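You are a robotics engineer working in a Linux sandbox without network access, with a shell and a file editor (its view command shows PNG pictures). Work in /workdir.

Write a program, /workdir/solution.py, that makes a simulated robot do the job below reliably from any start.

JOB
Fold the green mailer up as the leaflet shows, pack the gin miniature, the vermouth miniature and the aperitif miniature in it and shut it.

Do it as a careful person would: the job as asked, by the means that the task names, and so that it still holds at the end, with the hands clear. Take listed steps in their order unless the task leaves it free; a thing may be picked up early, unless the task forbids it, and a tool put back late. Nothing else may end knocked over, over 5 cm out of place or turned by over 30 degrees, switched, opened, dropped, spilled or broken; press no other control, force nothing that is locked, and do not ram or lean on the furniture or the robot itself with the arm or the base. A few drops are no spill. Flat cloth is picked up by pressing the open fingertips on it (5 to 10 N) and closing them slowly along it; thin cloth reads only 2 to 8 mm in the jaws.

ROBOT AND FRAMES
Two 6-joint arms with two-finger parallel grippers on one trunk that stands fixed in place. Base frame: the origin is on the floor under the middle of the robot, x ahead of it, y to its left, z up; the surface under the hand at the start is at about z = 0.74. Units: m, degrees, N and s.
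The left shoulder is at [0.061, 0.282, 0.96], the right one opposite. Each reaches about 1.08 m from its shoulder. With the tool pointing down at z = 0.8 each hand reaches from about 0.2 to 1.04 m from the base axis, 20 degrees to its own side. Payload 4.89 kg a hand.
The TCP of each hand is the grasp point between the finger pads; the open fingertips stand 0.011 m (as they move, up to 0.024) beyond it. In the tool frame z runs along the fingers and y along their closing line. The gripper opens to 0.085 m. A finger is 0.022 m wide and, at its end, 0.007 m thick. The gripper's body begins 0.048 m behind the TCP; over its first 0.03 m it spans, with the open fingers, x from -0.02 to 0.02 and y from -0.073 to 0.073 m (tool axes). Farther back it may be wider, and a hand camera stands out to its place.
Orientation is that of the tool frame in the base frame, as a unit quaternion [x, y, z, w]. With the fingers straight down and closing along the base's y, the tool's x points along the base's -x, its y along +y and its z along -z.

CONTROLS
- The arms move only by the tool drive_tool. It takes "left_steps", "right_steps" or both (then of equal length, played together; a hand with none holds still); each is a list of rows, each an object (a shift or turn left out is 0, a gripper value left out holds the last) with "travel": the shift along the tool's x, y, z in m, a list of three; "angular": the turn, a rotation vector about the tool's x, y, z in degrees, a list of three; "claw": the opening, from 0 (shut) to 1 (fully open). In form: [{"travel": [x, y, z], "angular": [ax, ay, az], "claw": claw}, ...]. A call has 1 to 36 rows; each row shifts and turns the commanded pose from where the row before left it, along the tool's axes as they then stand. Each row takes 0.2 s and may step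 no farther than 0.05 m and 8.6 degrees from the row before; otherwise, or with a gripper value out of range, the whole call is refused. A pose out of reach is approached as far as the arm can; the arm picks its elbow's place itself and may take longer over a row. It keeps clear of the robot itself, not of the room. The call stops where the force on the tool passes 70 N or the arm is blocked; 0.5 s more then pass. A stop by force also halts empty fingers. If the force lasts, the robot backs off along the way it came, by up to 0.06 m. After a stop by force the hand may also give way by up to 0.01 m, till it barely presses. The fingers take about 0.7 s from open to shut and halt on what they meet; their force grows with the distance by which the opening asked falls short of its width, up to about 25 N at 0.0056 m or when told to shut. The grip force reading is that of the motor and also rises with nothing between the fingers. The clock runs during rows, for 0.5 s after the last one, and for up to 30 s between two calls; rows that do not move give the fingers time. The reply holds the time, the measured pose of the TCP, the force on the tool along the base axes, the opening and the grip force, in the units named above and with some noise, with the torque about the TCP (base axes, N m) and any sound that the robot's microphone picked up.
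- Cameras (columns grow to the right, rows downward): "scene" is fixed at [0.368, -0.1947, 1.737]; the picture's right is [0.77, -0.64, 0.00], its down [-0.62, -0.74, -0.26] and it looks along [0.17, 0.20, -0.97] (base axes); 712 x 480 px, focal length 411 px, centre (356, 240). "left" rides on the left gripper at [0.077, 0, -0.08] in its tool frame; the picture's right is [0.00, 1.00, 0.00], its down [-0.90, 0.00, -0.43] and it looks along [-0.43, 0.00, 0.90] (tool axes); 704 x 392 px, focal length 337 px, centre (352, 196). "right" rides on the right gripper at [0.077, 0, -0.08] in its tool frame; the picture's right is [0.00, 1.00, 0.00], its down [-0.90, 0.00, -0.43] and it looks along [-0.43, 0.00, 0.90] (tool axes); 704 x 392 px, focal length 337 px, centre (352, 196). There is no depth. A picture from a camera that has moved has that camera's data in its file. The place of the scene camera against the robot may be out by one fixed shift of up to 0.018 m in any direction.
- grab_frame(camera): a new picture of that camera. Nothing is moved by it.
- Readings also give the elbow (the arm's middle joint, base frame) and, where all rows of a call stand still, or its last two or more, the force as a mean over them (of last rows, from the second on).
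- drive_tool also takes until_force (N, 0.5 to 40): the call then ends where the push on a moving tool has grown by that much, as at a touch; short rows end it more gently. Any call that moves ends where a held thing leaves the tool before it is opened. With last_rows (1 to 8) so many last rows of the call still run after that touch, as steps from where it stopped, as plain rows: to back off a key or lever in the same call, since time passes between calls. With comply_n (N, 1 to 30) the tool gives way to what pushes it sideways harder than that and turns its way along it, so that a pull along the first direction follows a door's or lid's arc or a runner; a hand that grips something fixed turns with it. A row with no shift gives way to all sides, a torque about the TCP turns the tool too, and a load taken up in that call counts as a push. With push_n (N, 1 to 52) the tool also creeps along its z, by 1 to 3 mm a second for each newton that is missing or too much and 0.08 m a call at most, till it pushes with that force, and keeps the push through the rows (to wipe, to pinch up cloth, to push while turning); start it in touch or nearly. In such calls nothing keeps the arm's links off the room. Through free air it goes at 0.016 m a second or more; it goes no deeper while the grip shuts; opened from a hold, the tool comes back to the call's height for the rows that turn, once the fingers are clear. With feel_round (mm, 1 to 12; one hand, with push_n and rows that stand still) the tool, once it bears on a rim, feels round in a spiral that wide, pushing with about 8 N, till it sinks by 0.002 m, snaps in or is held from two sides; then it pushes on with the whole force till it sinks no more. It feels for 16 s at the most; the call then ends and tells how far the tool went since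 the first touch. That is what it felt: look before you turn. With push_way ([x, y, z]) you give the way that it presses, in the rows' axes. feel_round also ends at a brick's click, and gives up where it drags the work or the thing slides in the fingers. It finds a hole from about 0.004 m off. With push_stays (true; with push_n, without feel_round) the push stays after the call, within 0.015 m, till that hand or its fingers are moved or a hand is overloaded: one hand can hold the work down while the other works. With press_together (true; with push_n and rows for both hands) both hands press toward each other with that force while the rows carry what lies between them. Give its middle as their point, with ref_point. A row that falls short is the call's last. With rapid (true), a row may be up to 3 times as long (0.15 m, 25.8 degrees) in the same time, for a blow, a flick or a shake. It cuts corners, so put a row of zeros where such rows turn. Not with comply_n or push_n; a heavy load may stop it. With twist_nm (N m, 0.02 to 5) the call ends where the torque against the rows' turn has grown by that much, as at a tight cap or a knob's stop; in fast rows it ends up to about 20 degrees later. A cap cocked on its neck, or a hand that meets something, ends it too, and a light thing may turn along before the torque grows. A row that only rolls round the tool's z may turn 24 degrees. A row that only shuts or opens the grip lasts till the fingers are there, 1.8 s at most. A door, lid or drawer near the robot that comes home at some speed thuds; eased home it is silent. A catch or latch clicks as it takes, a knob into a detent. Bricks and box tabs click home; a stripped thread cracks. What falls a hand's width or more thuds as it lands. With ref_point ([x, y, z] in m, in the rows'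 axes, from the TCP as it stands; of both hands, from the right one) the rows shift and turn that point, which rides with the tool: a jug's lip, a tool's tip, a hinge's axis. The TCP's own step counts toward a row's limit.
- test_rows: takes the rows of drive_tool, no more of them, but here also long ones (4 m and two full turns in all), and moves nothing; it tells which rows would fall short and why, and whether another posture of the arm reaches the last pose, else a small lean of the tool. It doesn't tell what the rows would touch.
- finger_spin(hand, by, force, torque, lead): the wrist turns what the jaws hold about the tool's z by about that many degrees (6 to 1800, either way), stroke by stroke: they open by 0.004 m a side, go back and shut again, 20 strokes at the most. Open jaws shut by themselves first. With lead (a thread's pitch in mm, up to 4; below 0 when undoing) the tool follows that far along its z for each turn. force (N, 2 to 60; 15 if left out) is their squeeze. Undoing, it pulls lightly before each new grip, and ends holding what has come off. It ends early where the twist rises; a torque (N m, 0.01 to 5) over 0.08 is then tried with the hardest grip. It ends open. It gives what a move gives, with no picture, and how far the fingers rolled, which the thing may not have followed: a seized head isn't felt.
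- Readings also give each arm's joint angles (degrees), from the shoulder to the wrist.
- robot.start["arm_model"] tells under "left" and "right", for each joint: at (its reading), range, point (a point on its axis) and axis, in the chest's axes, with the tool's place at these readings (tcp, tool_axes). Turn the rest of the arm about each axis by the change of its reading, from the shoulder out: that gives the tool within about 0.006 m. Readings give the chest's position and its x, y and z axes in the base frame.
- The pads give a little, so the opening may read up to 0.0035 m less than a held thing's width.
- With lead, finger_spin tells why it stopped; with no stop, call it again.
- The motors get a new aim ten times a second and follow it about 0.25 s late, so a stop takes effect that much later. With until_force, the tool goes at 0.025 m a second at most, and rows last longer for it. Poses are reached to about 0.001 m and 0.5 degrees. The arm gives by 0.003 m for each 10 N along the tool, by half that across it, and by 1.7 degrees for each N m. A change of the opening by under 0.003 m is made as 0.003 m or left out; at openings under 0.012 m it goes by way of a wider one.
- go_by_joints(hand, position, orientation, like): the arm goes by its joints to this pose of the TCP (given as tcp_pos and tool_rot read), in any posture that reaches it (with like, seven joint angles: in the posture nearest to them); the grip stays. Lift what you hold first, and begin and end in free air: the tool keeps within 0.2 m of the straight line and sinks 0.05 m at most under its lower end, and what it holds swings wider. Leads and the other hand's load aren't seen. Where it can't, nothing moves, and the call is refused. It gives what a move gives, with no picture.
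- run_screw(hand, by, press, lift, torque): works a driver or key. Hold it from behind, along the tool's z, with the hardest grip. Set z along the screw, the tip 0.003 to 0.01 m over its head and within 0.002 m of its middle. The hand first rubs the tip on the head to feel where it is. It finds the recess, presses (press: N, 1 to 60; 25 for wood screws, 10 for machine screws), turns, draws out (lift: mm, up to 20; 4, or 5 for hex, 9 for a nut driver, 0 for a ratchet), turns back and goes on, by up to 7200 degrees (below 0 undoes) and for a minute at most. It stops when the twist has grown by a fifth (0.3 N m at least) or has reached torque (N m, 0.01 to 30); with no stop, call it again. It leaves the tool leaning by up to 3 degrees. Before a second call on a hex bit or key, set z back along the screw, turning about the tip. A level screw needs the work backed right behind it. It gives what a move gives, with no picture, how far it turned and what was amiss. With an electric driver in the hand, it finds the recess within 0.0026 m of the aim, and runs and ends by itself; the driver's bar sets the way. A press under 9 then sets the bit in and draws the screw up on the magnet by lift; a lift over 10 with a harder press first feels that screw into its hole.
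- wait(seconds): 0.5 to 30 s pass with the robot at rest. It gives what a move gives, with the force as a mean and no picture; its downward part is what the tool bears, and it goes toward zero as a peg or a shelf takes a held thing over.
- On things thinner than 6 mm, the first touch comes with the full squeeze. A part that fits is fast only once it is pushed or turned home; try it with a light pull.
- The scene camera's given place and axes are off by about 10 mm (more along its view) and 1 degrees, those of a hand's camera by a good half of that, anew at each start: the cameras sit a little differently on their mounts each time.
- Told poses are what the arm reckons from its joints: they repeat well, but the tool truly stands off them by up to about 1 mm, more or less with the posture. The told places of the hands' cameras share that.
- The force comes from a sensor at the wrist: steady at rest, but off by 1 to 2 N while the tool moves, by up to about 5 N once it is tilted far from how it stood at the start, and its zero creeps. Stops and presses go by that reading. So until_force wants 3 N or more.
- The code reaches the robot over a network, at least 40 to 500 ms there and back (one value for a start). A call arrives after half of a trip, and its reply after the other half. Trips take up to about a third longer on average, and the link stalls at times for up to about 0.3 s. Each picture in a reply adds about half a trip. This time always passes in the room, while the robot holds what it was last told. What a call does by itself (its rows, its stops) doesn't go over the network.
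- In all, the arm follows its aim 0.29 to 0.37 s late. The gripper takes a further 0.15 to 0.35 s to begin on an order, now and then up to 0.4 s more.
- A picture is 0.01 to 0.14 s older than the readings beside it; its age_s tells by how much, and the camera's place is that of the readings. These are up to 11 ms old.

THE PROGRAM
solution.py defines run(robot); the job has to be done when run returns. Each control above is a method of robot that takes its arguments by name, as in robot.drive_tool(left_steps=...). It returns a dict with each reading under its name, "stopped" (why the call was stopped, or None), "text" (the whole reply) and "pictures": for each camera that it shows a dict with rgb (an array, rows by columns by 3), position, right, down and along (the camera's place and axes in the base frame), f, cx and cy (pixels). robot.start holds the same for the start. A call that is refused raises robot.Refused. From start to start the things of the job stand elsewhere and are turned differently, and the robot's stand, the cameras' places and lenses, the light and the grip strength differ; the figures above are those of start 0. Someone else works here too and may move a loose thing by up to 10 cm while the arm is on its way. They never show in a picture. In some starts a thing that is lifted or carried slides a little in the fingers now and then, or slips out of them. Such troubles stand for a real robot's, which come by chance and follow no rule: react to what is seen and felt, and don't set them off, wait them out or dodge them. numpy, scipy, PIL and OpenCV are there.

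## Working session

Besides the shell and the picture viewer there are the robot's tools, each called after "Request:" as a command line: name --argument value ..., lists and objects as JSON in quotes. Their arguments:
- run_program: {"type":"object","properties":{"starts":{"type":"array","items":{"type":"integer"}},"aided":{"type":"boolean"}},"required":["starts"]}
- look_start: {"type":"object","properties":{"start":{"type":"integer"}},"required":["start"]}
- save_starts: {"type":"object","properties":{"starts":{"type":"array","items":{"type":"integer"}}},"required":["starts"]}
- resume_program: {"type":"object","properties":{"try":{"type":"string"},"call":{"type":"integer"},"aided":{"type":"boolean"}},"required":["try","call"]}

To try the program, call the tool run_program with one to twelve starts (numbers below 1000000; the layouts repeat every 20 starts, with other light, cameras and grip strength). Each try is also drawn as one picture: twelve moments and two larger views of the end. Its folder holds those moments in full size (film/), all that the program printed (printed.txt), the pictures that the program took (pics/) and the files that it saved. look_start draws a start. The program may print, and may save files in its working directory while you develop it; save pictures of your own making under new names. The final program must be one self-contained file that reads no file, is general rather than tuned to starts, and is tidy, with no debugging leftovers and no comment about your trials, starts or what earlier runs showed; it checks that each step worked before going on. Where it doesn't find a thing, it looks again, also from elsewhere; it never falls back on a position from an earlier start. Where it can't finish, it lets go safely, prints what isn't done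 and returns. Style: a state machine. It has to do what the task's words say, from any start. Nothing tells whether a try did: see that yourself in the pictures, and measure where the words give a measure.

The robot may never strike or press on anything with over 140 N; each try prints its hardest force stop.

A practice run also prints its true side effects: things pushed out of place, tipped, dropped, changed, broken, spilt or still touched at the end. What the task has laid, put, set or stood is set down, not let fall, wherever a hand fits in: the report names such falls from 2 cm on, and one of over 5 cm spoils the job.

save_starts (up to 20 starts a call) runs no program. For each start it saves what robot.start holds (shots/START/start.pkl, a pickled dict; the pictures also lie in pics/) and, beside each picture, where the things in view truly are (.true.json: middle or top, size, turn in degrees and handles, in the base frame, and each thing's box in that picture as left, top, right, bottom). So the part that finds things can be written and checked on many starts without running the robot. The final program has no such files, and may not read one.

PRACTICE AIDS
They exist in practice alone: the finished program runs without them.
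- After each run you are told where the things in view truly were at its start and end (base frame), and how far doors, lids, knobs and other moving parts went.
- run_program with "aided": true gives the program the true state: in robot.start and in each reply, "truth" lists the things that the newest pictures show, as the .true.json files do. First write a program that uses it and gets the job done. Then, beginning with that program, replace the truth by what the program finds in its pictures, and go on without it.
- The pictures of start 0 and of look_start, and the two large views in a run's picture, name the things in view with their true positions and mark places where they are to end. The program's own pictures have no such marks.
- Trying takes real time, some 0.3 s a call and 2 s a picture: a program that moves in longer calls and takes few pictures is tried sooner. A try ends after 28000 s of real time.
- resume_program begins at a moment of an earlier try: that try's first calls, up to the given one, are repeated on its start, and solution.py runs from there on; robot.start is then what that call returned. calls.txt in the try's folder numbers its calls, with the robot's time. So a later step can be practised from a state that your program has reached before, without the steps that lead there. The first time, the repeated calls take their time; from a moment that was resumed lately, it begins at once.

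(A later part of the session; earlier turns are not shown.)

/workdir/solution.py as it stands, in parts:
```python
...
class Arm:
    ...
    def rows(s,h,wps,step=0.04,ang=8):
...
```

```bash
cd /workdir; ls runs/002_start0 runs/002_start0/*/; cat runs/002_start0/calls.txt | head -40; cd runs/002_start0; python3 -c "
import pickle,numpy as np,cv2
P=pickle.load(open('pics.pkl','rb'))
ims=[p[1]['rgb'][:,:,::-1] for p in P[:6]]
cv2.imwrite('/workdir/v/a.png',np.vstack([np.hstack(ims[k:k+2]) for k in range(0,6,2)]))
ims=[p[1]['rgb'][:,:,::-1] for p in P[6:12]]
cv2.imwrite('/workdir/v/b.png',np.vstack([np.hstack(ims[k:k+2]) for k in range(0,6,2)]))
ims=[cv2.resize(p[1]['rgb'][:,:,::-1],(704,392)) for p in P[12:]]+[ims[0]]
cv2.imwrite('/workdir/v/c.png',np.vstack([np.hstack(ims[k:k+2]) for k in range(0,6,2)]))
"
```

```text
runs/002_start0:
calls.txt
film
film.png
pics
pics.pkl
printed.txt
solution.py

runs/002_start0/film/:
00_0s.png
01_5s.png
02_5s.png
03_12s.png
04_19s.png
05_25s.png
06_25s.png
07_31s.png
08_31s.png
09_36s.png
10_36s.png
11_38s.png

runs/002_start0/pics/:
000_left.json
000_left.png
000_right.json
000_right.png
000_scene.json
000_scene.png
002_left.json
002_left.png
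004_left.json
004_left.png
007_left.json
007_left.png
009_left.json
009_left.png
011_left.json
011_left.png
013_left.json
013_left.png
017_right.json
017_right.png
019_right.json
019_right.png
022_right.json
022_right.png
024_right.json
024_right.png
026_right.json
026_right.png
029_right.json
029_right.png
031_right.json
031_right.png
034_left.json
034_left.png
035_scene.json
035_scene.png
037_left.json
037_left.png
041_left.json
041_left.png
1 2.1 s drive_tool
2 2.1 s grab_frame
3 3.5 s drive_tool
4 3.6 s grab_frame
5 5.1 s drive_tool
6 5.2 s grab_frame
7 6.6 s drive_tool
8 6.7 s grab_frame
9 8.2 s drive_tool
10 8.3 s grab_frame
11 9.7 s drive_tool
12 9.7 s grab_frame
13 12.5 s drive_tool
14 15.0 s drive_tool
15 15.1 s grab_frame
16 17.3 s drive_tool
17 17.4 s grab_frame
18 19.3 s drive_tool
19 19.4 s grab_frame
20 21.0 s drive_tool
21 21.2 s grab_frame
22 23.3 s drive_tool
23 23.4 s grab_frame
24 25.4 s drive_tool
25 25.4 s grab_frame
26 27.2 s drive_tool
27 27.3 s grab_frame
28 30.9 s drive_tool
29 30.9 s grab_frame
30 31.0 s grab_frame
31 34.2 s drive_tool
32 34.3 s grab_frame
33 36.2 s drive_tool
34 37.8 s wait
35 37.9 s grab_frame
```

View /workdir/v/a.png

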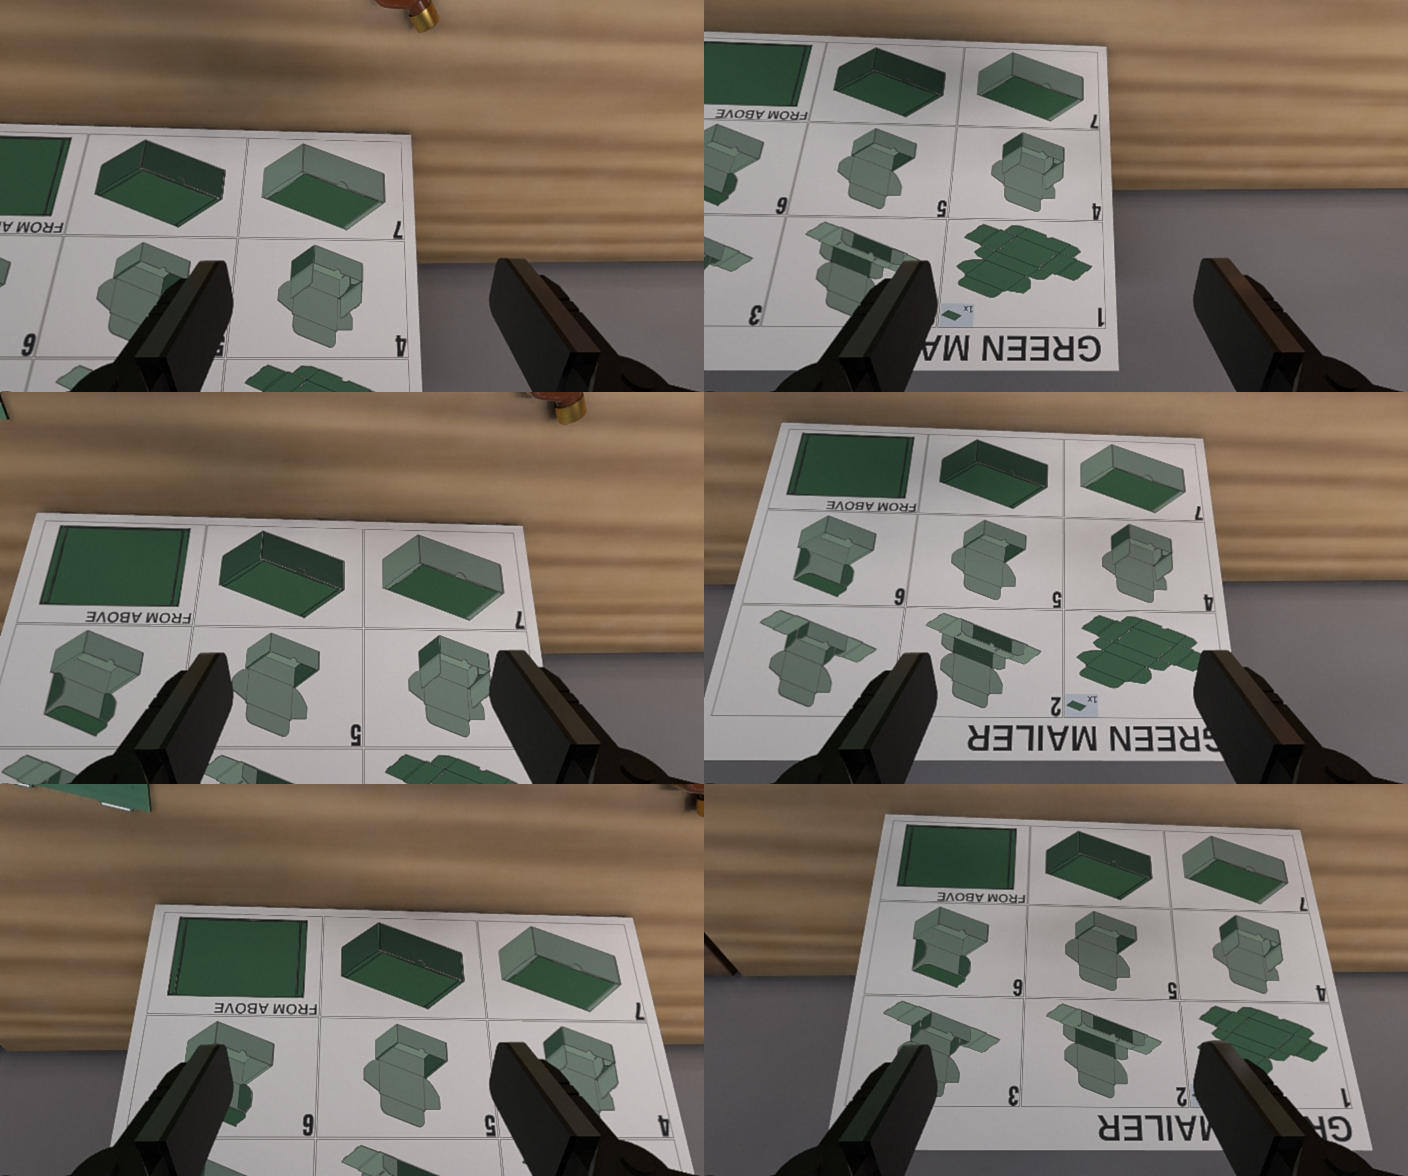

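```bash
cd /workdir/runs/002_start0; python3 -c "
import pickle,numpy as np,cv2
P=pickle.load(open('pics.pkl','rb'))
im=P[3][1]['rgb'][30:340,0:540,::-1][::-1,::-1]
cv2.imwrite('/workdir/v/a.png',cv2.resize(im,None,fx=2.8,fy=2.8,interpolation=cv2.INTER_CUBIC))
"
```

```text
(no output)
```

View /workdir/v/a.png

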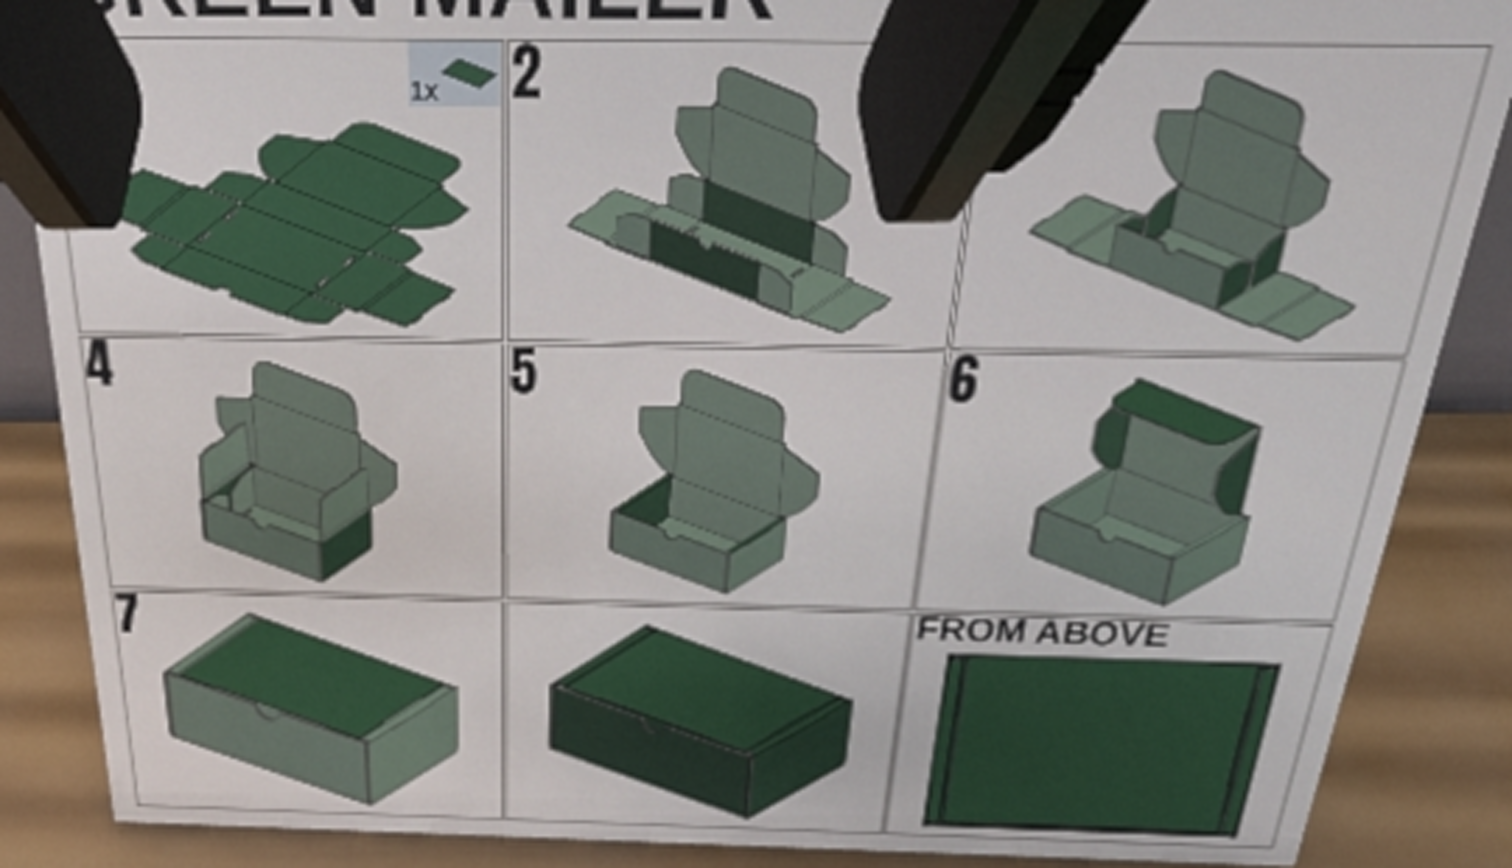

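View /workdir/v/b.png

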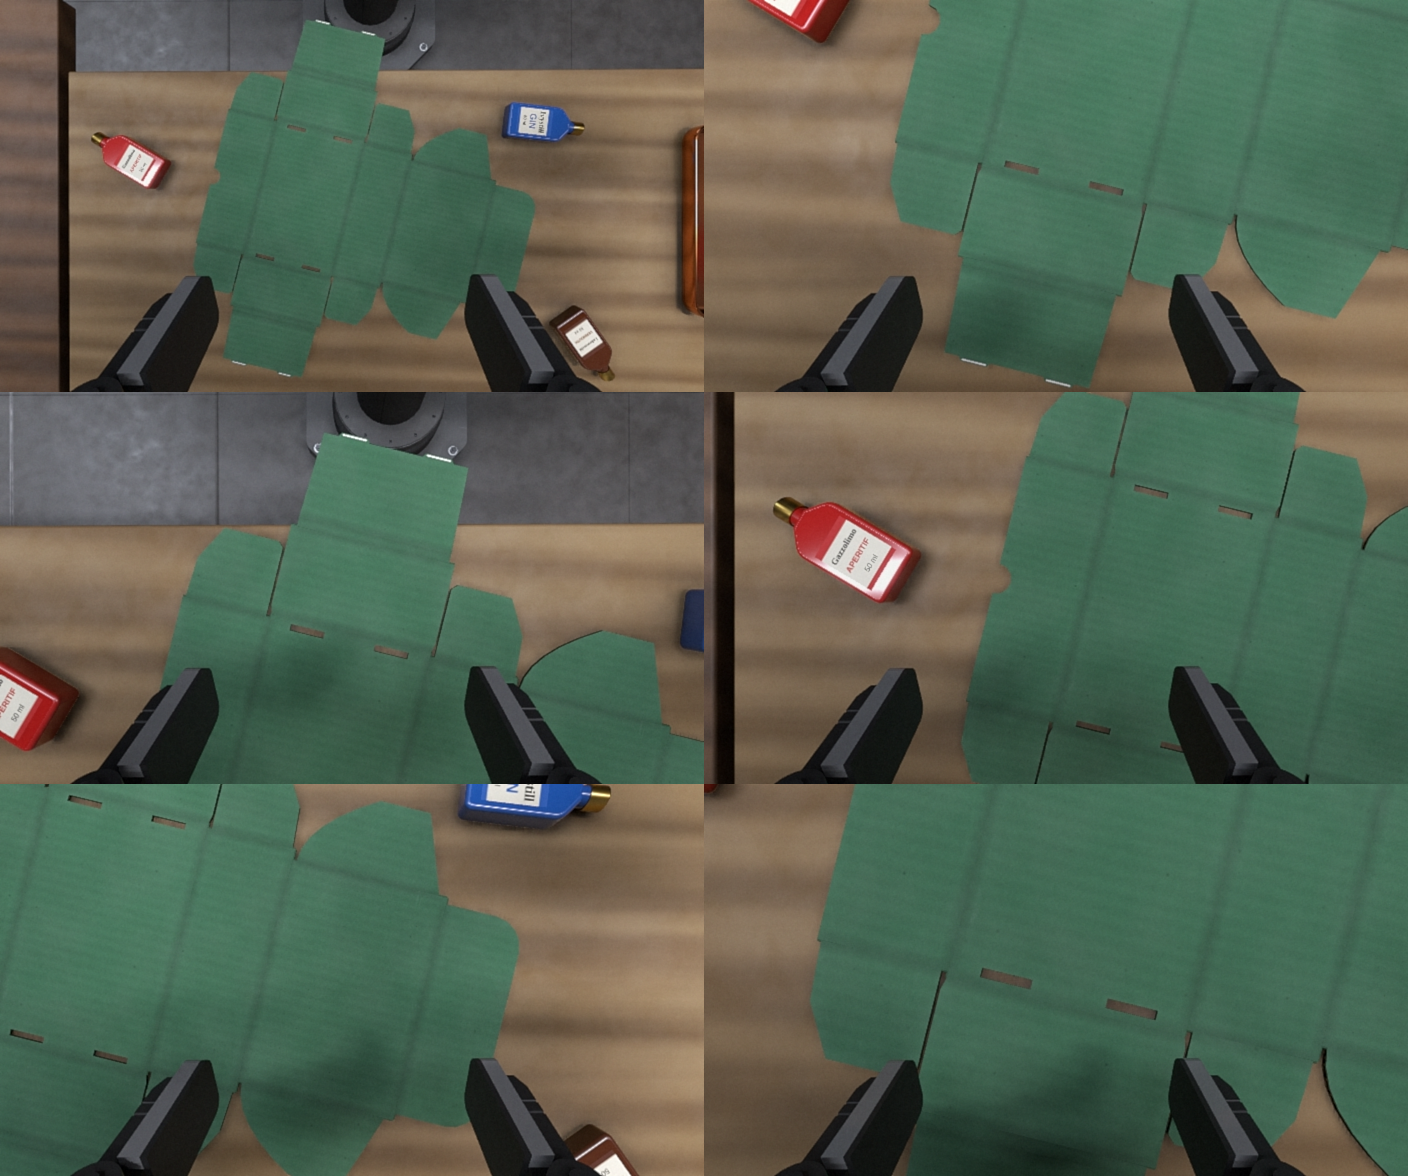

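View /workdir/v/c.png

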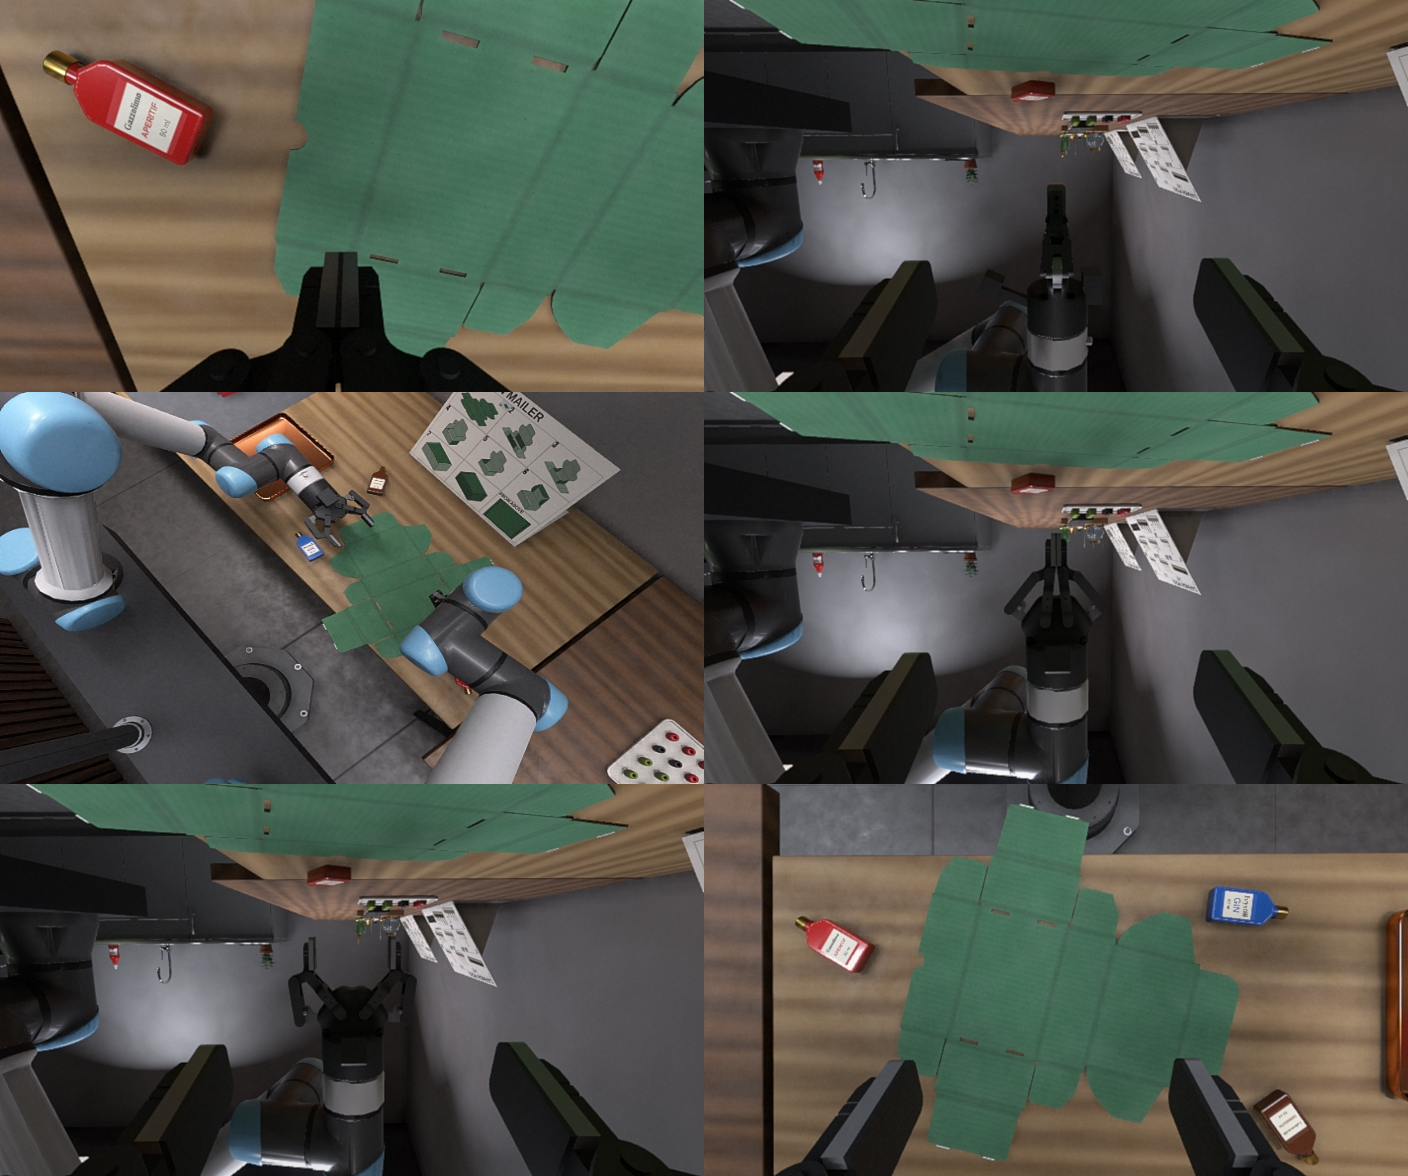

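```bash
cd /workdir; cat > dev/geo.py <<'EOF'
import json,pickle,numpy as np,collections
D=collections.defaultdict(list)
for i in range(20):
    T={}
    for c in ['scene','left','right']:
        for t in json.load(open(f'shots/{i}/pics/000_{c}.true.json'))['things']: T[t['name']]=t
    m=T['green mailer']; c=np.array(m['centre'])
    tk=[T[n] for n in ('green mailer tuck flap','green mailer lid') if n in T]
    d=np.array(tk[0]['pivot'])-c; a=np.arctan2(d[1],d[0])-np.pi/2
    R=np.array([[np.cos(a),-np.sin(a),0],[np.sin(a),np.cos(a),0],[0,0,1]])
    for n,t in T.items():
        if 'pivot' in t:
            D[n].append(np.r_[(np.array(t['centre'])-c)@R*1000,(np.array(t['pivot'])-c)@R*1000,(np.array(t.get('handles',[c])[0])-c)@R*1000,t['shut_open'],np.array(t['axis'])@R,t['pivot'][2]*1000])
np.set_printoptions(precision=1,suppress=True,linewidth=200)
for n in sorted(D): print(n[13:].ljust(20),len(D[n]),np.mean(D[n],0))
EOF
python3 dev/geo.py
python3 - <<'EOF'
import pickle,numpy as np,cv2
P=pickle.load(open('/workdir/runs/002_start0/pics.pkl','rb'))
print([ (t['name'],t.get('now')) for t in P[6][2]['truth']] if isinstance(P[6][2]['truth'],list) else P[6][2]['truth'])
EOF
```

```text
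[('green mailer', None), ('gin miniature', None), ('green mailer inside', None), ('vermouth miniature', None), ('aperitif miniature', None), ('green mailer back wall', -0.1), ('green mailer tuck flap', 0.0), ('green mailer right back ear', -0.0), ('green mailer lid', 0.0), ('green mailer right outer wall', -0.0), ('green mailer left back ear', -0.0), ('green mailer right lid wing', -0.0), ('copper tray', None), ('green mailer right wall top', -0.0), ('green mailer front wall', -0.0), ('green mailer left outer wall', -0.1)]Traceback (most recent call last):
  File "/workdir/dev/geo.py", line 9, in <module>
    d=np.array(tk[0]['pivot'])-c; a=np.arctan2(d[1],d[0])-np.pi/2
               ~~^^^
IndexError: list index out of range
```

```bash
cd /workdir; sed -i "s/    d=np.array(tk.*/    a=np.radians(m['yaw'])\n    if tk: d=np.array(tk[0]['pivot'])-c; a=np.arctan2(d[1],d[0])-np.pi\/2/" dev/geo.py; python3 dev/geo.py
```

```text
back wall            16 [  0.1  91.8  -0.2   0.1  59.1  -0.2   0.    0.    0.   90.    0.    1.    0.    0.  741.5]
front wall           4 [ -0.2 -91.    0.   -0.  -58.8   0.    0.    0.    0.   90.    0.   -1.   -0.    0.  742. ]
left back ear        14 [-116.2   90.5   -0.1  -89.8   92.5   -0.1 -136.9   86.7   -0.1   90.     0.     0.     1.     0.   741.5]
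left front ear       6 [-116.7  -90.    -0.2  -90.1  -92.1   -0.2 -137.   -86.    -0.2   90.     0.    -0.     1.     0.   741.7]
left inner wall      15 [-197.1    0.3    0.  -164.9    0.3    0.1 -221.4    0.3   -0.3   90.     0.     0.     1.     0.   741.7]
left lid wing        8 [-106.   182.3   -0.3  -81.7  180.1   -0.3 -129.8  194.3   -0.3   90.     0.     0.     1.     0.   741.8]
left outer wall      12 [-126.     0.2    0.1  -93.     0.1    0.     0.     0.     0.    90.     0.     0.     1.     0.   741.6]
left wall top        13 [-161.9    0.3    0.1 -158.3    0.2    0.1    0.     0.     0.    90.     0.     0.     1.     0.   741.7]
lid                  9 [  0.  181.4  -0.2  -0.  124.   -0.3   0.    0.    0.   90.    0.    1.    0.    0.  741.6]
right back ear       18 [116.3  90.1  -0.1  90.   92.2  -0.2 137.   86.1  -0.1  90.    0.   -0.   -1.    0.  741.5]
right front ear      14 [116.1 -90.1   0.1  89.8 -92.3   0.  136.7 -86.4   0.1  90.    0.   -0.   -1.    0.  741.6]
right inner wall     16 [197.1  -0.1   0.  165.1  -0.    0.  221.4  -0.3   0.   90.    0.   -0.   -1.    0.  741.6]
right lid wing       20 [106.4 181.9  -0.2  82.3 179.8  -0.2 130.1 193.9  -0.2  90.    0.   -0.   -1.    0.  741.5]
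right outer wall     19 [126.1  -0.    0.   93.4   0.1   0.    0.    0.    0.   90.    0.   -0.   -1.    0.  741.7]
right wall top       18 [161.9  -0.1   0.  158.4  -0.    0.    0.    0.    0.   90.    0.   -0.   -1.    0.  741.7]
tuck flap            7 [ -0.1 267.7  -0.4   0.  238.7  -0.4  -0.2 288.8  -0.7  90.    0.    1.    0.    0.  741.4]
```

```bash
cd /workdir; cat > dev/rect.py <<'EOF'
import pickle,numpy as np,cv2
P=pickle.load(open('/workdir/runs/002_start0/pics.pkl','rb'))
a=np.radians(-13.9); R=np.array([[np.cos(a),-np.sin(a),0],[np.sin(a),np.cos(a),0],[0,0,1]]); c=np.array([0.614,-0.12,0.743])
S=3.0
xs=np.arange(-20*S,250*S)/S/1000; ys=np.arange(310*S,-140*S,-1)/S/1000
X,Y=np.meshgrid(xs,ys)
W=np.stack([X,Y,0*X],-1)@R.T+c
outs=[]
for k in (7,10):
    p=P[k][1]
    Q=W-p['position']; d=Q@p['along']; u=p['cx']+p['f']*(Q@p['right'])/d; v=p['cy']+p['f']*(Q@p['down'])/d
    im=cv2.remap(p['rgb'][:,:,::-1].copy(),u.astype('f4')-.5,v.astype('f4')-.5,cv2.INTER_CUBIC)
    im=cv2.convertScaleAbs(im,alpha=1.5)
    for x in range(0,250,20):
        cv2.putText(im,str(x),(int((x+20)*S)-8,12),0,0.4,(0,255,255),1)
        for y in range(-140,310,20):
            cv2.circle(im,(int((x+20)*S),int((310-y)*S)),1,(0,255,255),-1)
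    for y in range(-140,310,20): cv2.putText(im,str(y),(0,int((310-y)*S)+4),0,0.4,(0,255,255),1)
    outs.append(im)
cv2.imwrite('v/a.png',np.hstack(outs))
EOF
python3 dev/rect.py
```

```text
(no output)
```

View /workdir/v/a.png

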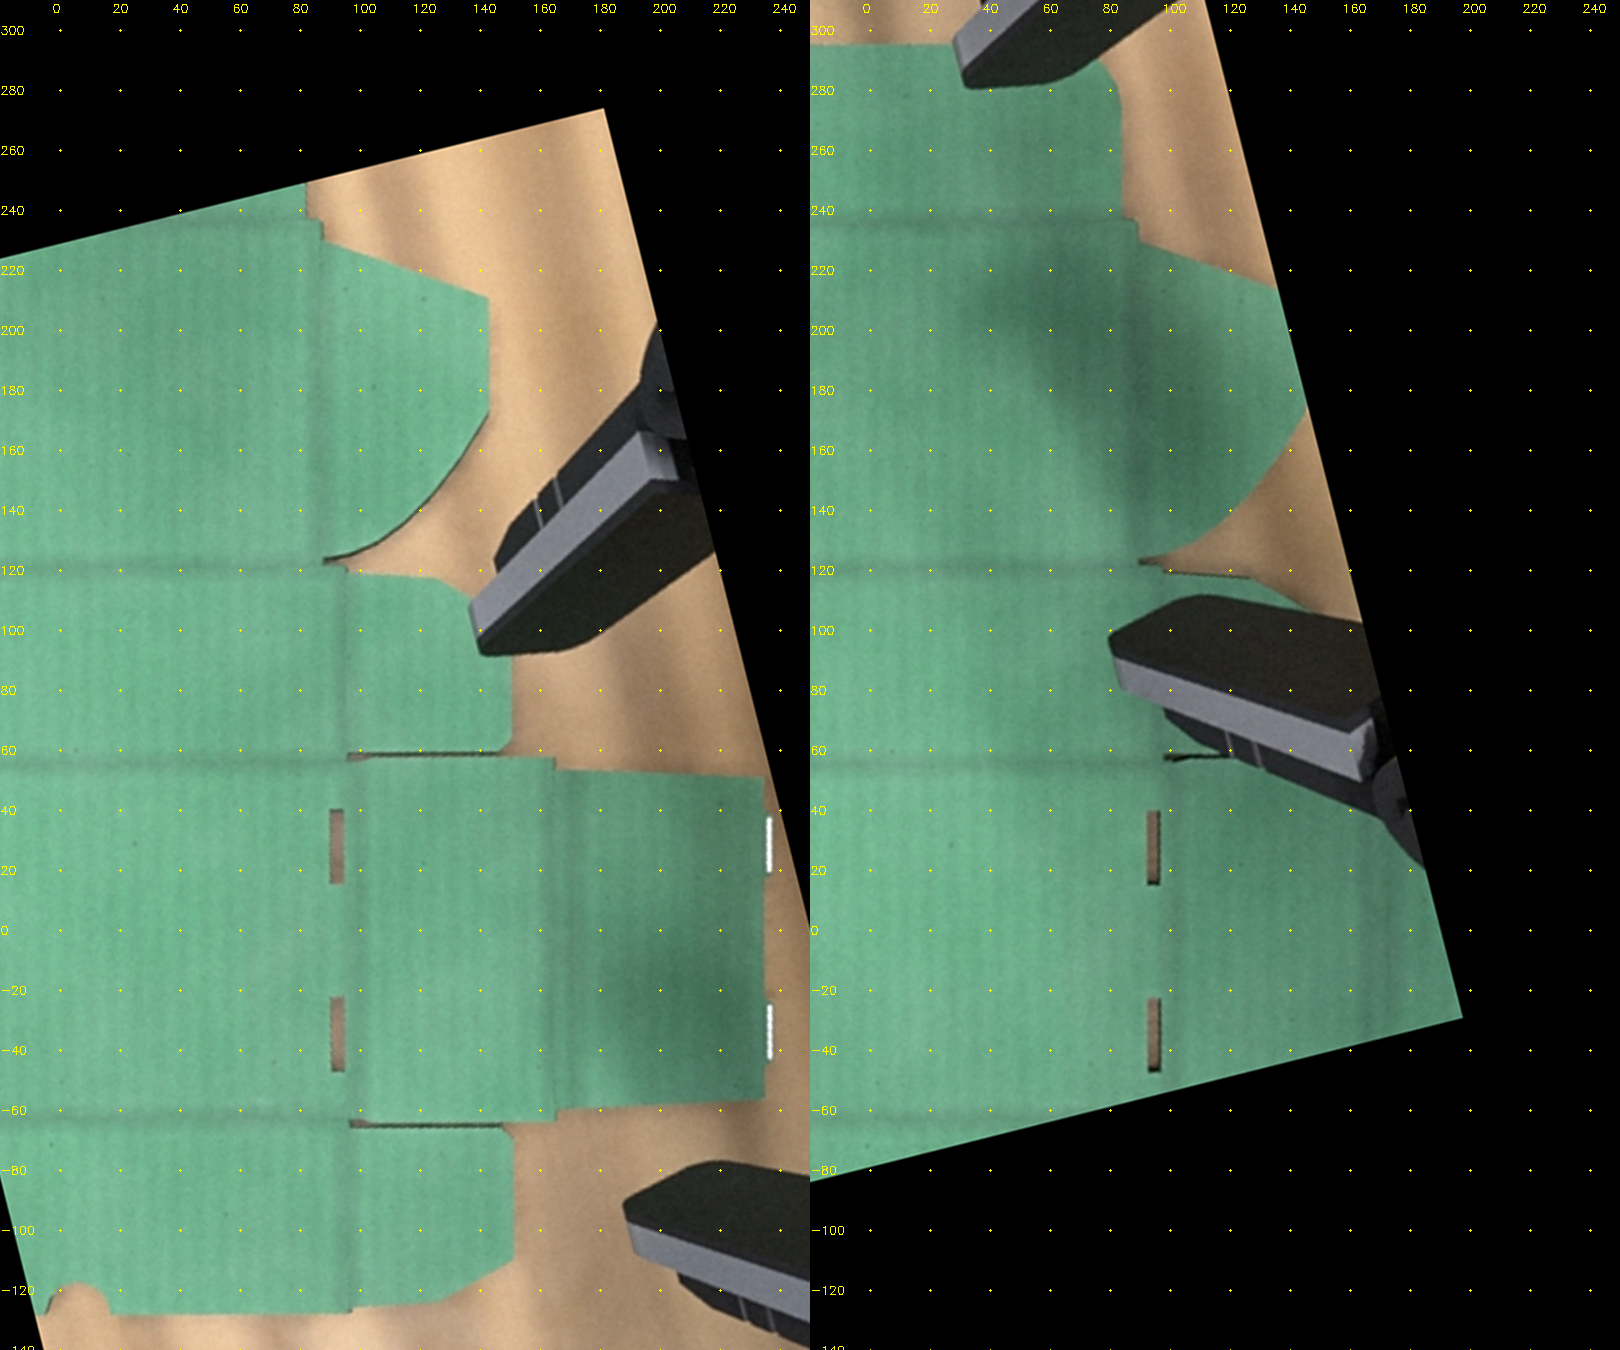

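```bash
cd /workdir; cat > dev/base1.py <<'EOF'
import numpy as np, cv2, pickle
from scipy.spatial.transform import Rotation as Rot
np.set_printoptions(precision=1,suppress=True,linewidth=200)
H=('left','right')
def unit(v):
    v=np.asarray(v,float); return v/np.linalg.norm(v)
def rot(ax,deg):
    v=np.zeros(3); v['xyz'.index(ax)]=np.radians(deg); return Rot.from_rotvec(v).as_matrix()
def tipext(claw):
    dy=claw*42.6-5.7
    return np.sqrt(57.5**2-dy**2)-44+11
DOWN=np.array([[0,-1,0],[-1,0,0],[0,0,-1.]])  # box frame: camera on -Y, tool y along -X
def ori(yaw=0,lx=0,ly=0):
    """wrist leans lx deg toward +X and ly deg toward +Y"""
    return rot('x',-ly)@rot('y',lx)@rot('z',yaw)@DOWN
class Rig:
    """mm; all poses in the box frame, of the fingertip middle"""
    def __init__(s,robot):
        s.r=robot; s.last=robot.start; s.p={}; s.R={}; s.claw={}; s.n=0; s.log=[]
        for h in H: s.sync(h); s.claw[h]=float(np.clip(robot.start[h+'_gripper_width']/0.085,0,1))
        s.B=np.eye(3); s.c=np.zeros(3)
    def sync(s,h):
        s.p[h]=np.array(s.last[h+'_tcp_pos'])*1000; s.R[h]=Rot.from_quat(s.last[h+'_tool_rot']).as_matrix()
    def setbox(s,x,y,yaw): s.c=np.array([x,y,740.]); s.B=rot('z',yaw)
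    def tip(s,h,meas=False):
        if meas: p=np.array(s.last[h+'_tcp_pos'])*1000; R=Rot.from_quat(s.last[h+'_tool_rot']).as_matrix()
        else: p,R=s.p[h],s.R[h]
        return s.B.T@(p+R[:,2]*tipext(s.claw[h])-s.c)
    def force(s,h): return s.B.T@np.array(s.last[h+'_wrist_force'])
    def go(s,left=None,right=None,step=40,ang=8,settle=0,**k):
        W={h:w for h,w in (('left',left),('right',right)) if w is not None}
        N=max(len(w) for w in W.values()); rows={h:[] for h in W}
        for i in range(N):
            seg={}; n=1
            for h,ws in W.items():
                w=ws[min(i,len(ws)-1)]
                cl=w[2] if len(w)>2 else s.claw[h]
                Q=s.R[h] if len(w)<2 or w[1] is None else s.B@w[1]
                q=s.c+s.B@np.array(w[0],float)-Q[:,2]*tipext(cl)
                rv=Rot.from_matrix(s.R[h].T@Q).as_rotvec()
                n=max(n,int(np.ceil(max(np.linalg.norm(q-s.p[h])/step,np.degrees(np.linalg.norm(rv))/ang)-1e-6)))
                seg[h]=(q-s.p[h],rv,cl)
            for h,(d,rv,cl) in seg.items():
                for j in range(n):
                    rows[h].append({'travel':(s.R[h].T@d/n/1000).tolist(),'angular':np.degrees(rv/n).tolist(),'claw':cl})
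                    s.R[h]=s.R[h]@Rot.from_rotvec(rv/n).as_matrix()
                s.p[h]=s.p[h]+d; s.claw[h]=cl
        for h in W: rows[h]+=[{}]*settle
        n=len(next(iter(rows.values())))
        for i in range(0,n,36):
            s.last=s.r.drive_tool(**{h+'_steps':v[i:i+36] for h,v in rows.items()},**k)
            if s.last['stopped']:
                print('  stopped:',s.last['stopped'])
                for h in W: s.sync(h)
                break
        for h in W:
            e=s.tip(h,True)-s.tip(h)
            if np.linalg.norm(e)>6: print('  OFF',h,e,s.last['text'].split('clock')[0])
        t=s.last['text']
        for l in t.split('\n'):
            if l and not l.startswith(('clock','left_','right_','chest','left joints','right joints')): print('   >',l)
        return s.last
    def show(s,tag=''):
        print(tag,'t=%.1f'%s.last['clock'],' | '.join(f"{h[0]} {s.tip(h,True)} e{s.tip(h,True)-s.tip(h)} F{s.force(h)} w{s.last[h+'_gripper_width']*1000:.1f}" for h in H))
    def truth(s,tag=''):
        T={t['name']:t for t in s.last['truth']}
        m=T.get('green mailer')
        print(tag,'T:',(s.B.T@(np.array(m['centre'])*1000-s.c),m['yaw'],m['tilt']) if m else '',', '.join(f"{n[13:]}={t['now']}" for n,t in sorted(T.items()) if 'now' in t))
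        return T
    def shot(s,c,tag=''):
        s.last=s.r.grab_frame(camera=c); s.n+=1
        im=s.last['pictures'][c]['rgb'][:,:,::-1].copy(); cv2.putText(im,f'{s.n} {tag}',(5,20),0,0.6,(0,255,255),2)
        cv2.imwrite(f's{s.n:02d}.png',im)
        if 'truth' in s.last: s.truth(f'[{s.n} {tag}]')
    def from_truth(s):
        T={t['name']:t for t in s.last['truth']}; m=T['green mailer']
        s.setbox(m['centre'][0]*1000,m['centre'][1]*1000,m['yaw'])
EOF
cat > dev/mont.py <<'EOF'
import sys,glob,cv2,numpy as np,os
d=sys.argv[1] if len(sys.argv)>1 and sys.argv[1]!='-' else sorted(glob.glob('/workdir/runs/*'))[-1]
fs=sorted(glob.glob(d+'/s[0-9]*.png'))
if len(sys.argv)>2: fs=[d+'/s%02d.png'%int(k) for k in sys.argv[2].split(',')]
ims=[]
for f in fs:
    im=cv2.imread(f)
    if im.shape[0]>400: im=im[44:436,4:708]
    ims.append(cv2.resize(im,(704,392)))
nc=2 if len(ims)<=6 else 3
if nc==3: ims=[cv2.resize(i,(528,294),interpolation=cv2.INTER_AREA) for i in ims]
while len(ims)%nc: ims.append(np.zeros_like(ims[0]))
cv2.imwrite('/workdir/v/a.jpg',np.vstack([np.hstack(ims[k:k+nc]) for k in range(0,len(ims),nc)]),[1,90])
print(d,len(fs))
EOF
cat dev/base1.py > solution.py; cat >> solution.py <<'EOF'
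def run(robot):
    G=Rig(robot); G.from_truth()
    OL=ori(0,-30,0); OR=ori(0,0,0)
    G.go(left=[([-60,30,100],OL,0),([-60,30,15],OL)],right=[([55,-135,100],OR,0),([55,-145,10],OR)]); G.show()
    for z in (8,6,5,4,3,2):
        G.go(left=[([-60,30,z],OL)],settle=2); G.show('L%d'%z)
    for z in (3,2,1,0,-1):
        G.go(right=[([55,-145,z],OR)],settle=2); G.show('R%.1f'%z)
    G.go(right=[([55,-145,0.5],OR)],settle=2); G.show()
    for y in (-138,-137,-136,-135,-134,-133):
        G.go(right=[([55,y,0.5],OR)],settle=2); G.show('Ry%.1f'%y)
        if G.force('right')[1]<-3: break
    G.shot('right'); G.shot('left')
    r0=-y-11-59
    for a in (5,10,20,30,45,60):
        G.go(right=[([55,-59-11-r0*np.cos(np.radians(a)),0.5+r0*np.sin(np.radians(a))],OR)],settle=2,step=8); G.show('a%d'%a); G.truth()
    G.shot('right'); G.shot('left')
EOF
```

```text
(no output)
```

Request:
run_program --starts '[9]' --aided true

```text
start 9: the program ran to its end; ended at 37 s after 29 calls; force stops 0; side effects: kit box is still touched; picture: runs/003_start9/film.png
truly, at the start (base frame, m): green mailer middle [0.551, 0.015, 0.741], turned -80.0 degrees; gin miniature middle [0.777, 0.257, 0.75], turned 93.0 degrees; green mailer inside top [0.555, 0.016, 0.743], turned -80.0 degrees; vermouth miniature middle [0.693, 0.346, 0.75], turned -60.0 degrees; aperitif miniature middle [0.698, -0.203, 0.75], turned -96.0 degrees; green mailer right inner wall middle [0.584, -0.179, 0.741], turned to 0.0 degrees (shut 90.0, open 0.0); green mailer right wall top middle [0.578, -0.144, 0.741], turned to 0.0 degrees (shut 90.0, open 0.0); green mailer right back ear middle [0.659, -0.084, 0.741], turned to 0.0 degrees (shut 90.0, open 0.0); green mailer right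 outer wall middle [0.572, -0.109, 0.741], turned to -0.0 degrees (shut 90.0, open 0.0); green mailer right lid wing middle [0.748, -0.059, 0.741], turned to 0.0 degrees (shut 90.0, open 0.0); green mailer left inner wall middle [0.517, 0.21, 0.741], turned to 0.0 degrees (shut 90.0, open 0.0); green mailer right front ear middle [0.482, -0.115, 0.741], turned to -0.0 degrees (shut 90.0, open 0.0); green mailer left wall top middle [0.523, 0.175, 0.741], turned to 0.0 degrees (shut 90.0, open 0.0); green mailer left back ear middle [0.62, 0.145, 0.741], turned to 0.0 degrees (shut 90.0, open 0.0); green mailer left outer wall middle [0.529, 0.139, 0.741], turned to -0.0 degrees (shut 90.0, open 0.0); green mailer back wall middle [0.641, 0.031, 0.741], turned to -0.0 degrees (shut 90.0, open 0.0)
truly, at the end (base frame, m): green mailer middle [0.553, 0.015, 0.741], turned -79.0 degrees; gin miniature middle [0.777, 0.257, 0.75], turned 93.0 degrees; green mailer inside top [0.557, 0.016, 0.743], turned -79.0 degrees; vermouth miniature middle [0.693, 0.346, 0.75], turned -60.0 degrees; aperitif miniature middle [0.698, -0.203, 0.75], turned -96.0 degrees; green mailer left outer wall middle [0.529, 0.139, 0.741], turned to 0.0 degrees (shut 90.0, open 0.0); green mailer left back ear middle [0.62, 0.146, 0.742], turned to 0.0 degrees (shut 90.0, open 0.0); green mailer front wall middle [0.463, -0.002, 0.742], turned to 1.2 degrees (shut 90.0, open 0.0); green mailer back wall middle [0.643, 0.032, 0.741], turned to 0.0 degrees (shut 90.0, open 0.0); green mailer left wall top middle [0.522, 0.174, 0.742], turned to -0.0 degrees (shut 90.0, open 0.0); green mailer right front ear middle [0.486, -0.116, 0.742], turned to 0.0 degrees (shut 90.0, open 0.0); green mailer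 left front ear middle [0.442, 0.112, 0.742], turned to 0.0 degrees (shut 90.0, open 0.0); green mailer left inner wall middle [0.516, 0.209, 0.742], turned to -0.0 degrees (shut 90.0, open 0.0); green mailer right outer wall middle [0.577, -0.109, 0.742], turned to 0.0 degrees (shut 90.0, open 0.0); green mailer left lid wing middle [0.712, 0.154, 0.742], turned to 0.0 degrees (shut 90.0, open 0.0); green mailer lid middle [0.731, 0.049, 0.742], turned to -0.0 degrees (shut 90.0, open 0.0)
truly, parts that move: green mailer right inner wall turns from 90 (shut) to 0 (open) degrees: 0 at the start, 0 to 0 on the way, 0 at the end; green mailer right wall top turns from 90 (shut) to 0 (open) degrees: 0 at the start, 0 to 0 on the way, 0 at the end; green mailer right back ear turns from 90 (shut) to 0 (open) degrees: 0 at the start, 0 to 0 on the way, 0 at the end; green mailer right outer wall turns from 90 (shut) to 0 (open) degrees: -0 at the start, -0 to -0 on the way, 0 at the end; green mailer right lid wing turns from 90 (shut) to 0 (open) degrees: 0 at the start, 0 to 0 on the way, 0 at the end; green mailer left inner wall turns from 90 (shut) to 0 (open) degrees: 0 at the start, 0 to 0 on the way, -0 at the end; green mailer right front ear turns from 90 (shut) to 0 (open) degrees: -0 at the start, -0 to -0 on the way, 0 at the end; green mailer left wall top turns from 90 (shut) to 0 (open) degrees: 0 at the start, 0 to 0 on the way, -0 at the end
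eft lid wing=0.0, left outer wall=0.0, left wall top=-0.0, lid=-0.0, right front ear=0.0, right outer wall=0.0
a10 t=29.8 l [-59.6  31.3   3.9] e[0.4 1.3 1.9] F[0.7 1.9 5. ] w0.0 | r [  55.7 -132.4   10.9] e[ 0.7 -0.3 -0.6] F[ 0.5  0.1 -0.2] w0.0
 T: (array([0.3, 2. , 1. ]), -79.0, 0) back wall=0.0, front wall=1.2, left back ear=0.0, left front ear=0.0, left inner wall=-0.0, left lid wing=0.0, left outer wall=0.0, left wall top=-0.0, lid=-0.0, right front ear=0.0, right outer wall=0.0
a20 t=31.3 l [-59.6  31.3   3.9] e[0.4 1.3 1.9] F[0.5 1.9 4.9] w0.0 | r [  55.8 -129.1   21.5] e[ 0.8  0.1 -0.6] F[ 0.5 -0.4 -0.4] w0.0
 T: (array([0.3, 2. , 1. ]), -79.0, 0) back wall=0.0, front wall=1.2, left back ear=0.0, left front ear=0.0, left inner wall=-0.0, left lid wing=0.0, left outer wall=0.0, left wall top=-0.0, lid=-0.0, right front ear=0.0, right outer wall=0.0
a30 t=32.9 l [-59.6  31.3   3.9] e[0.4 1.3 1.9] F[0.5 1.9 4.9] w0.0 | r [  55.2 -124.6   31.9] e[ 0.2 -0.  -0.1] F[ 0.6 -0.2 -0.3] w0.0
 T: (array([0.3, 2. , 1. ]), -79.0, 0) back wall=0.0, front wall=1.2, left back ear=0.0, left front ear=0.0, left inner wall=-0.0, left lid wing=0.0, left outer wall=0.0, left wall top=-0.0, lid=-0.0, right front ear=0.0, right outer wall=0.0
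a45 t=34.6 l [-59.6  31.3   3.9] e[0.4 1.3 1.9] F[0.3 1.9 5.1] w0.0 | r [  55.4 -115.    44.6] e[ 0.4 -0.4 -0.5] F[ 0.5 -0.2 -0.6] w0.0
 T: (array([0.3, 2. , 1. ]), -79.0, 0) back wall=0.0, front wall=1.2, left back ear=0.0, left front ear=0.0, left inner wall=-0.0, left lid wing=0.0, left outer wall=0.0, left wall top=-0.0, lid=-0.0, right front ear=0.0, right outer wall=0.0
a60 t=36.3 l [-59.6  31.3   3.9] e[0.4 1.3 1.9] F[0.3 1.9 5. ] w0.0 | r [  55.6 -101.7   54.4] e[ 0.6 -0.2 -0.7] F[ 0.6 -0.4 -0.7] w0.0
 T: (array([0.3, 2. , 1. ]), -79.0, 0) back wall=0.0, front wall=1.2, left back ear=0.0, left front ear=0.0, left inner wall=-0.0, left lid wing=0.0, left outer wall=0.0, left wall top=-0.0, lid=-0.0, right front ear=0.0, right outer wall=0.0
[3 ] T: (array([0.3, 2. , 1. ]), -79.0, 0) back wall=0.0, front wall=1.2, left back ear=0.0, left front ear=0.0, left inner wall=-0.0, left lid wing=0.0, left outer wall=0.0, left wall top=-0.0, lid=-0.0, right front ear=0.0, right outer wall=0.0
[4 ] T: (array([0.3, 2. , 1. ]), -79.0, 0) back wall=0.0, front wall=1.2, left back ear=0.0, left front ear=0.0, left inner wall=-0.0, left lid wing=0.0, left outer wall=0.0, left wall top=-0.0, lid=-0.0, right front ear=0.0, right outer wall=0.0
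```

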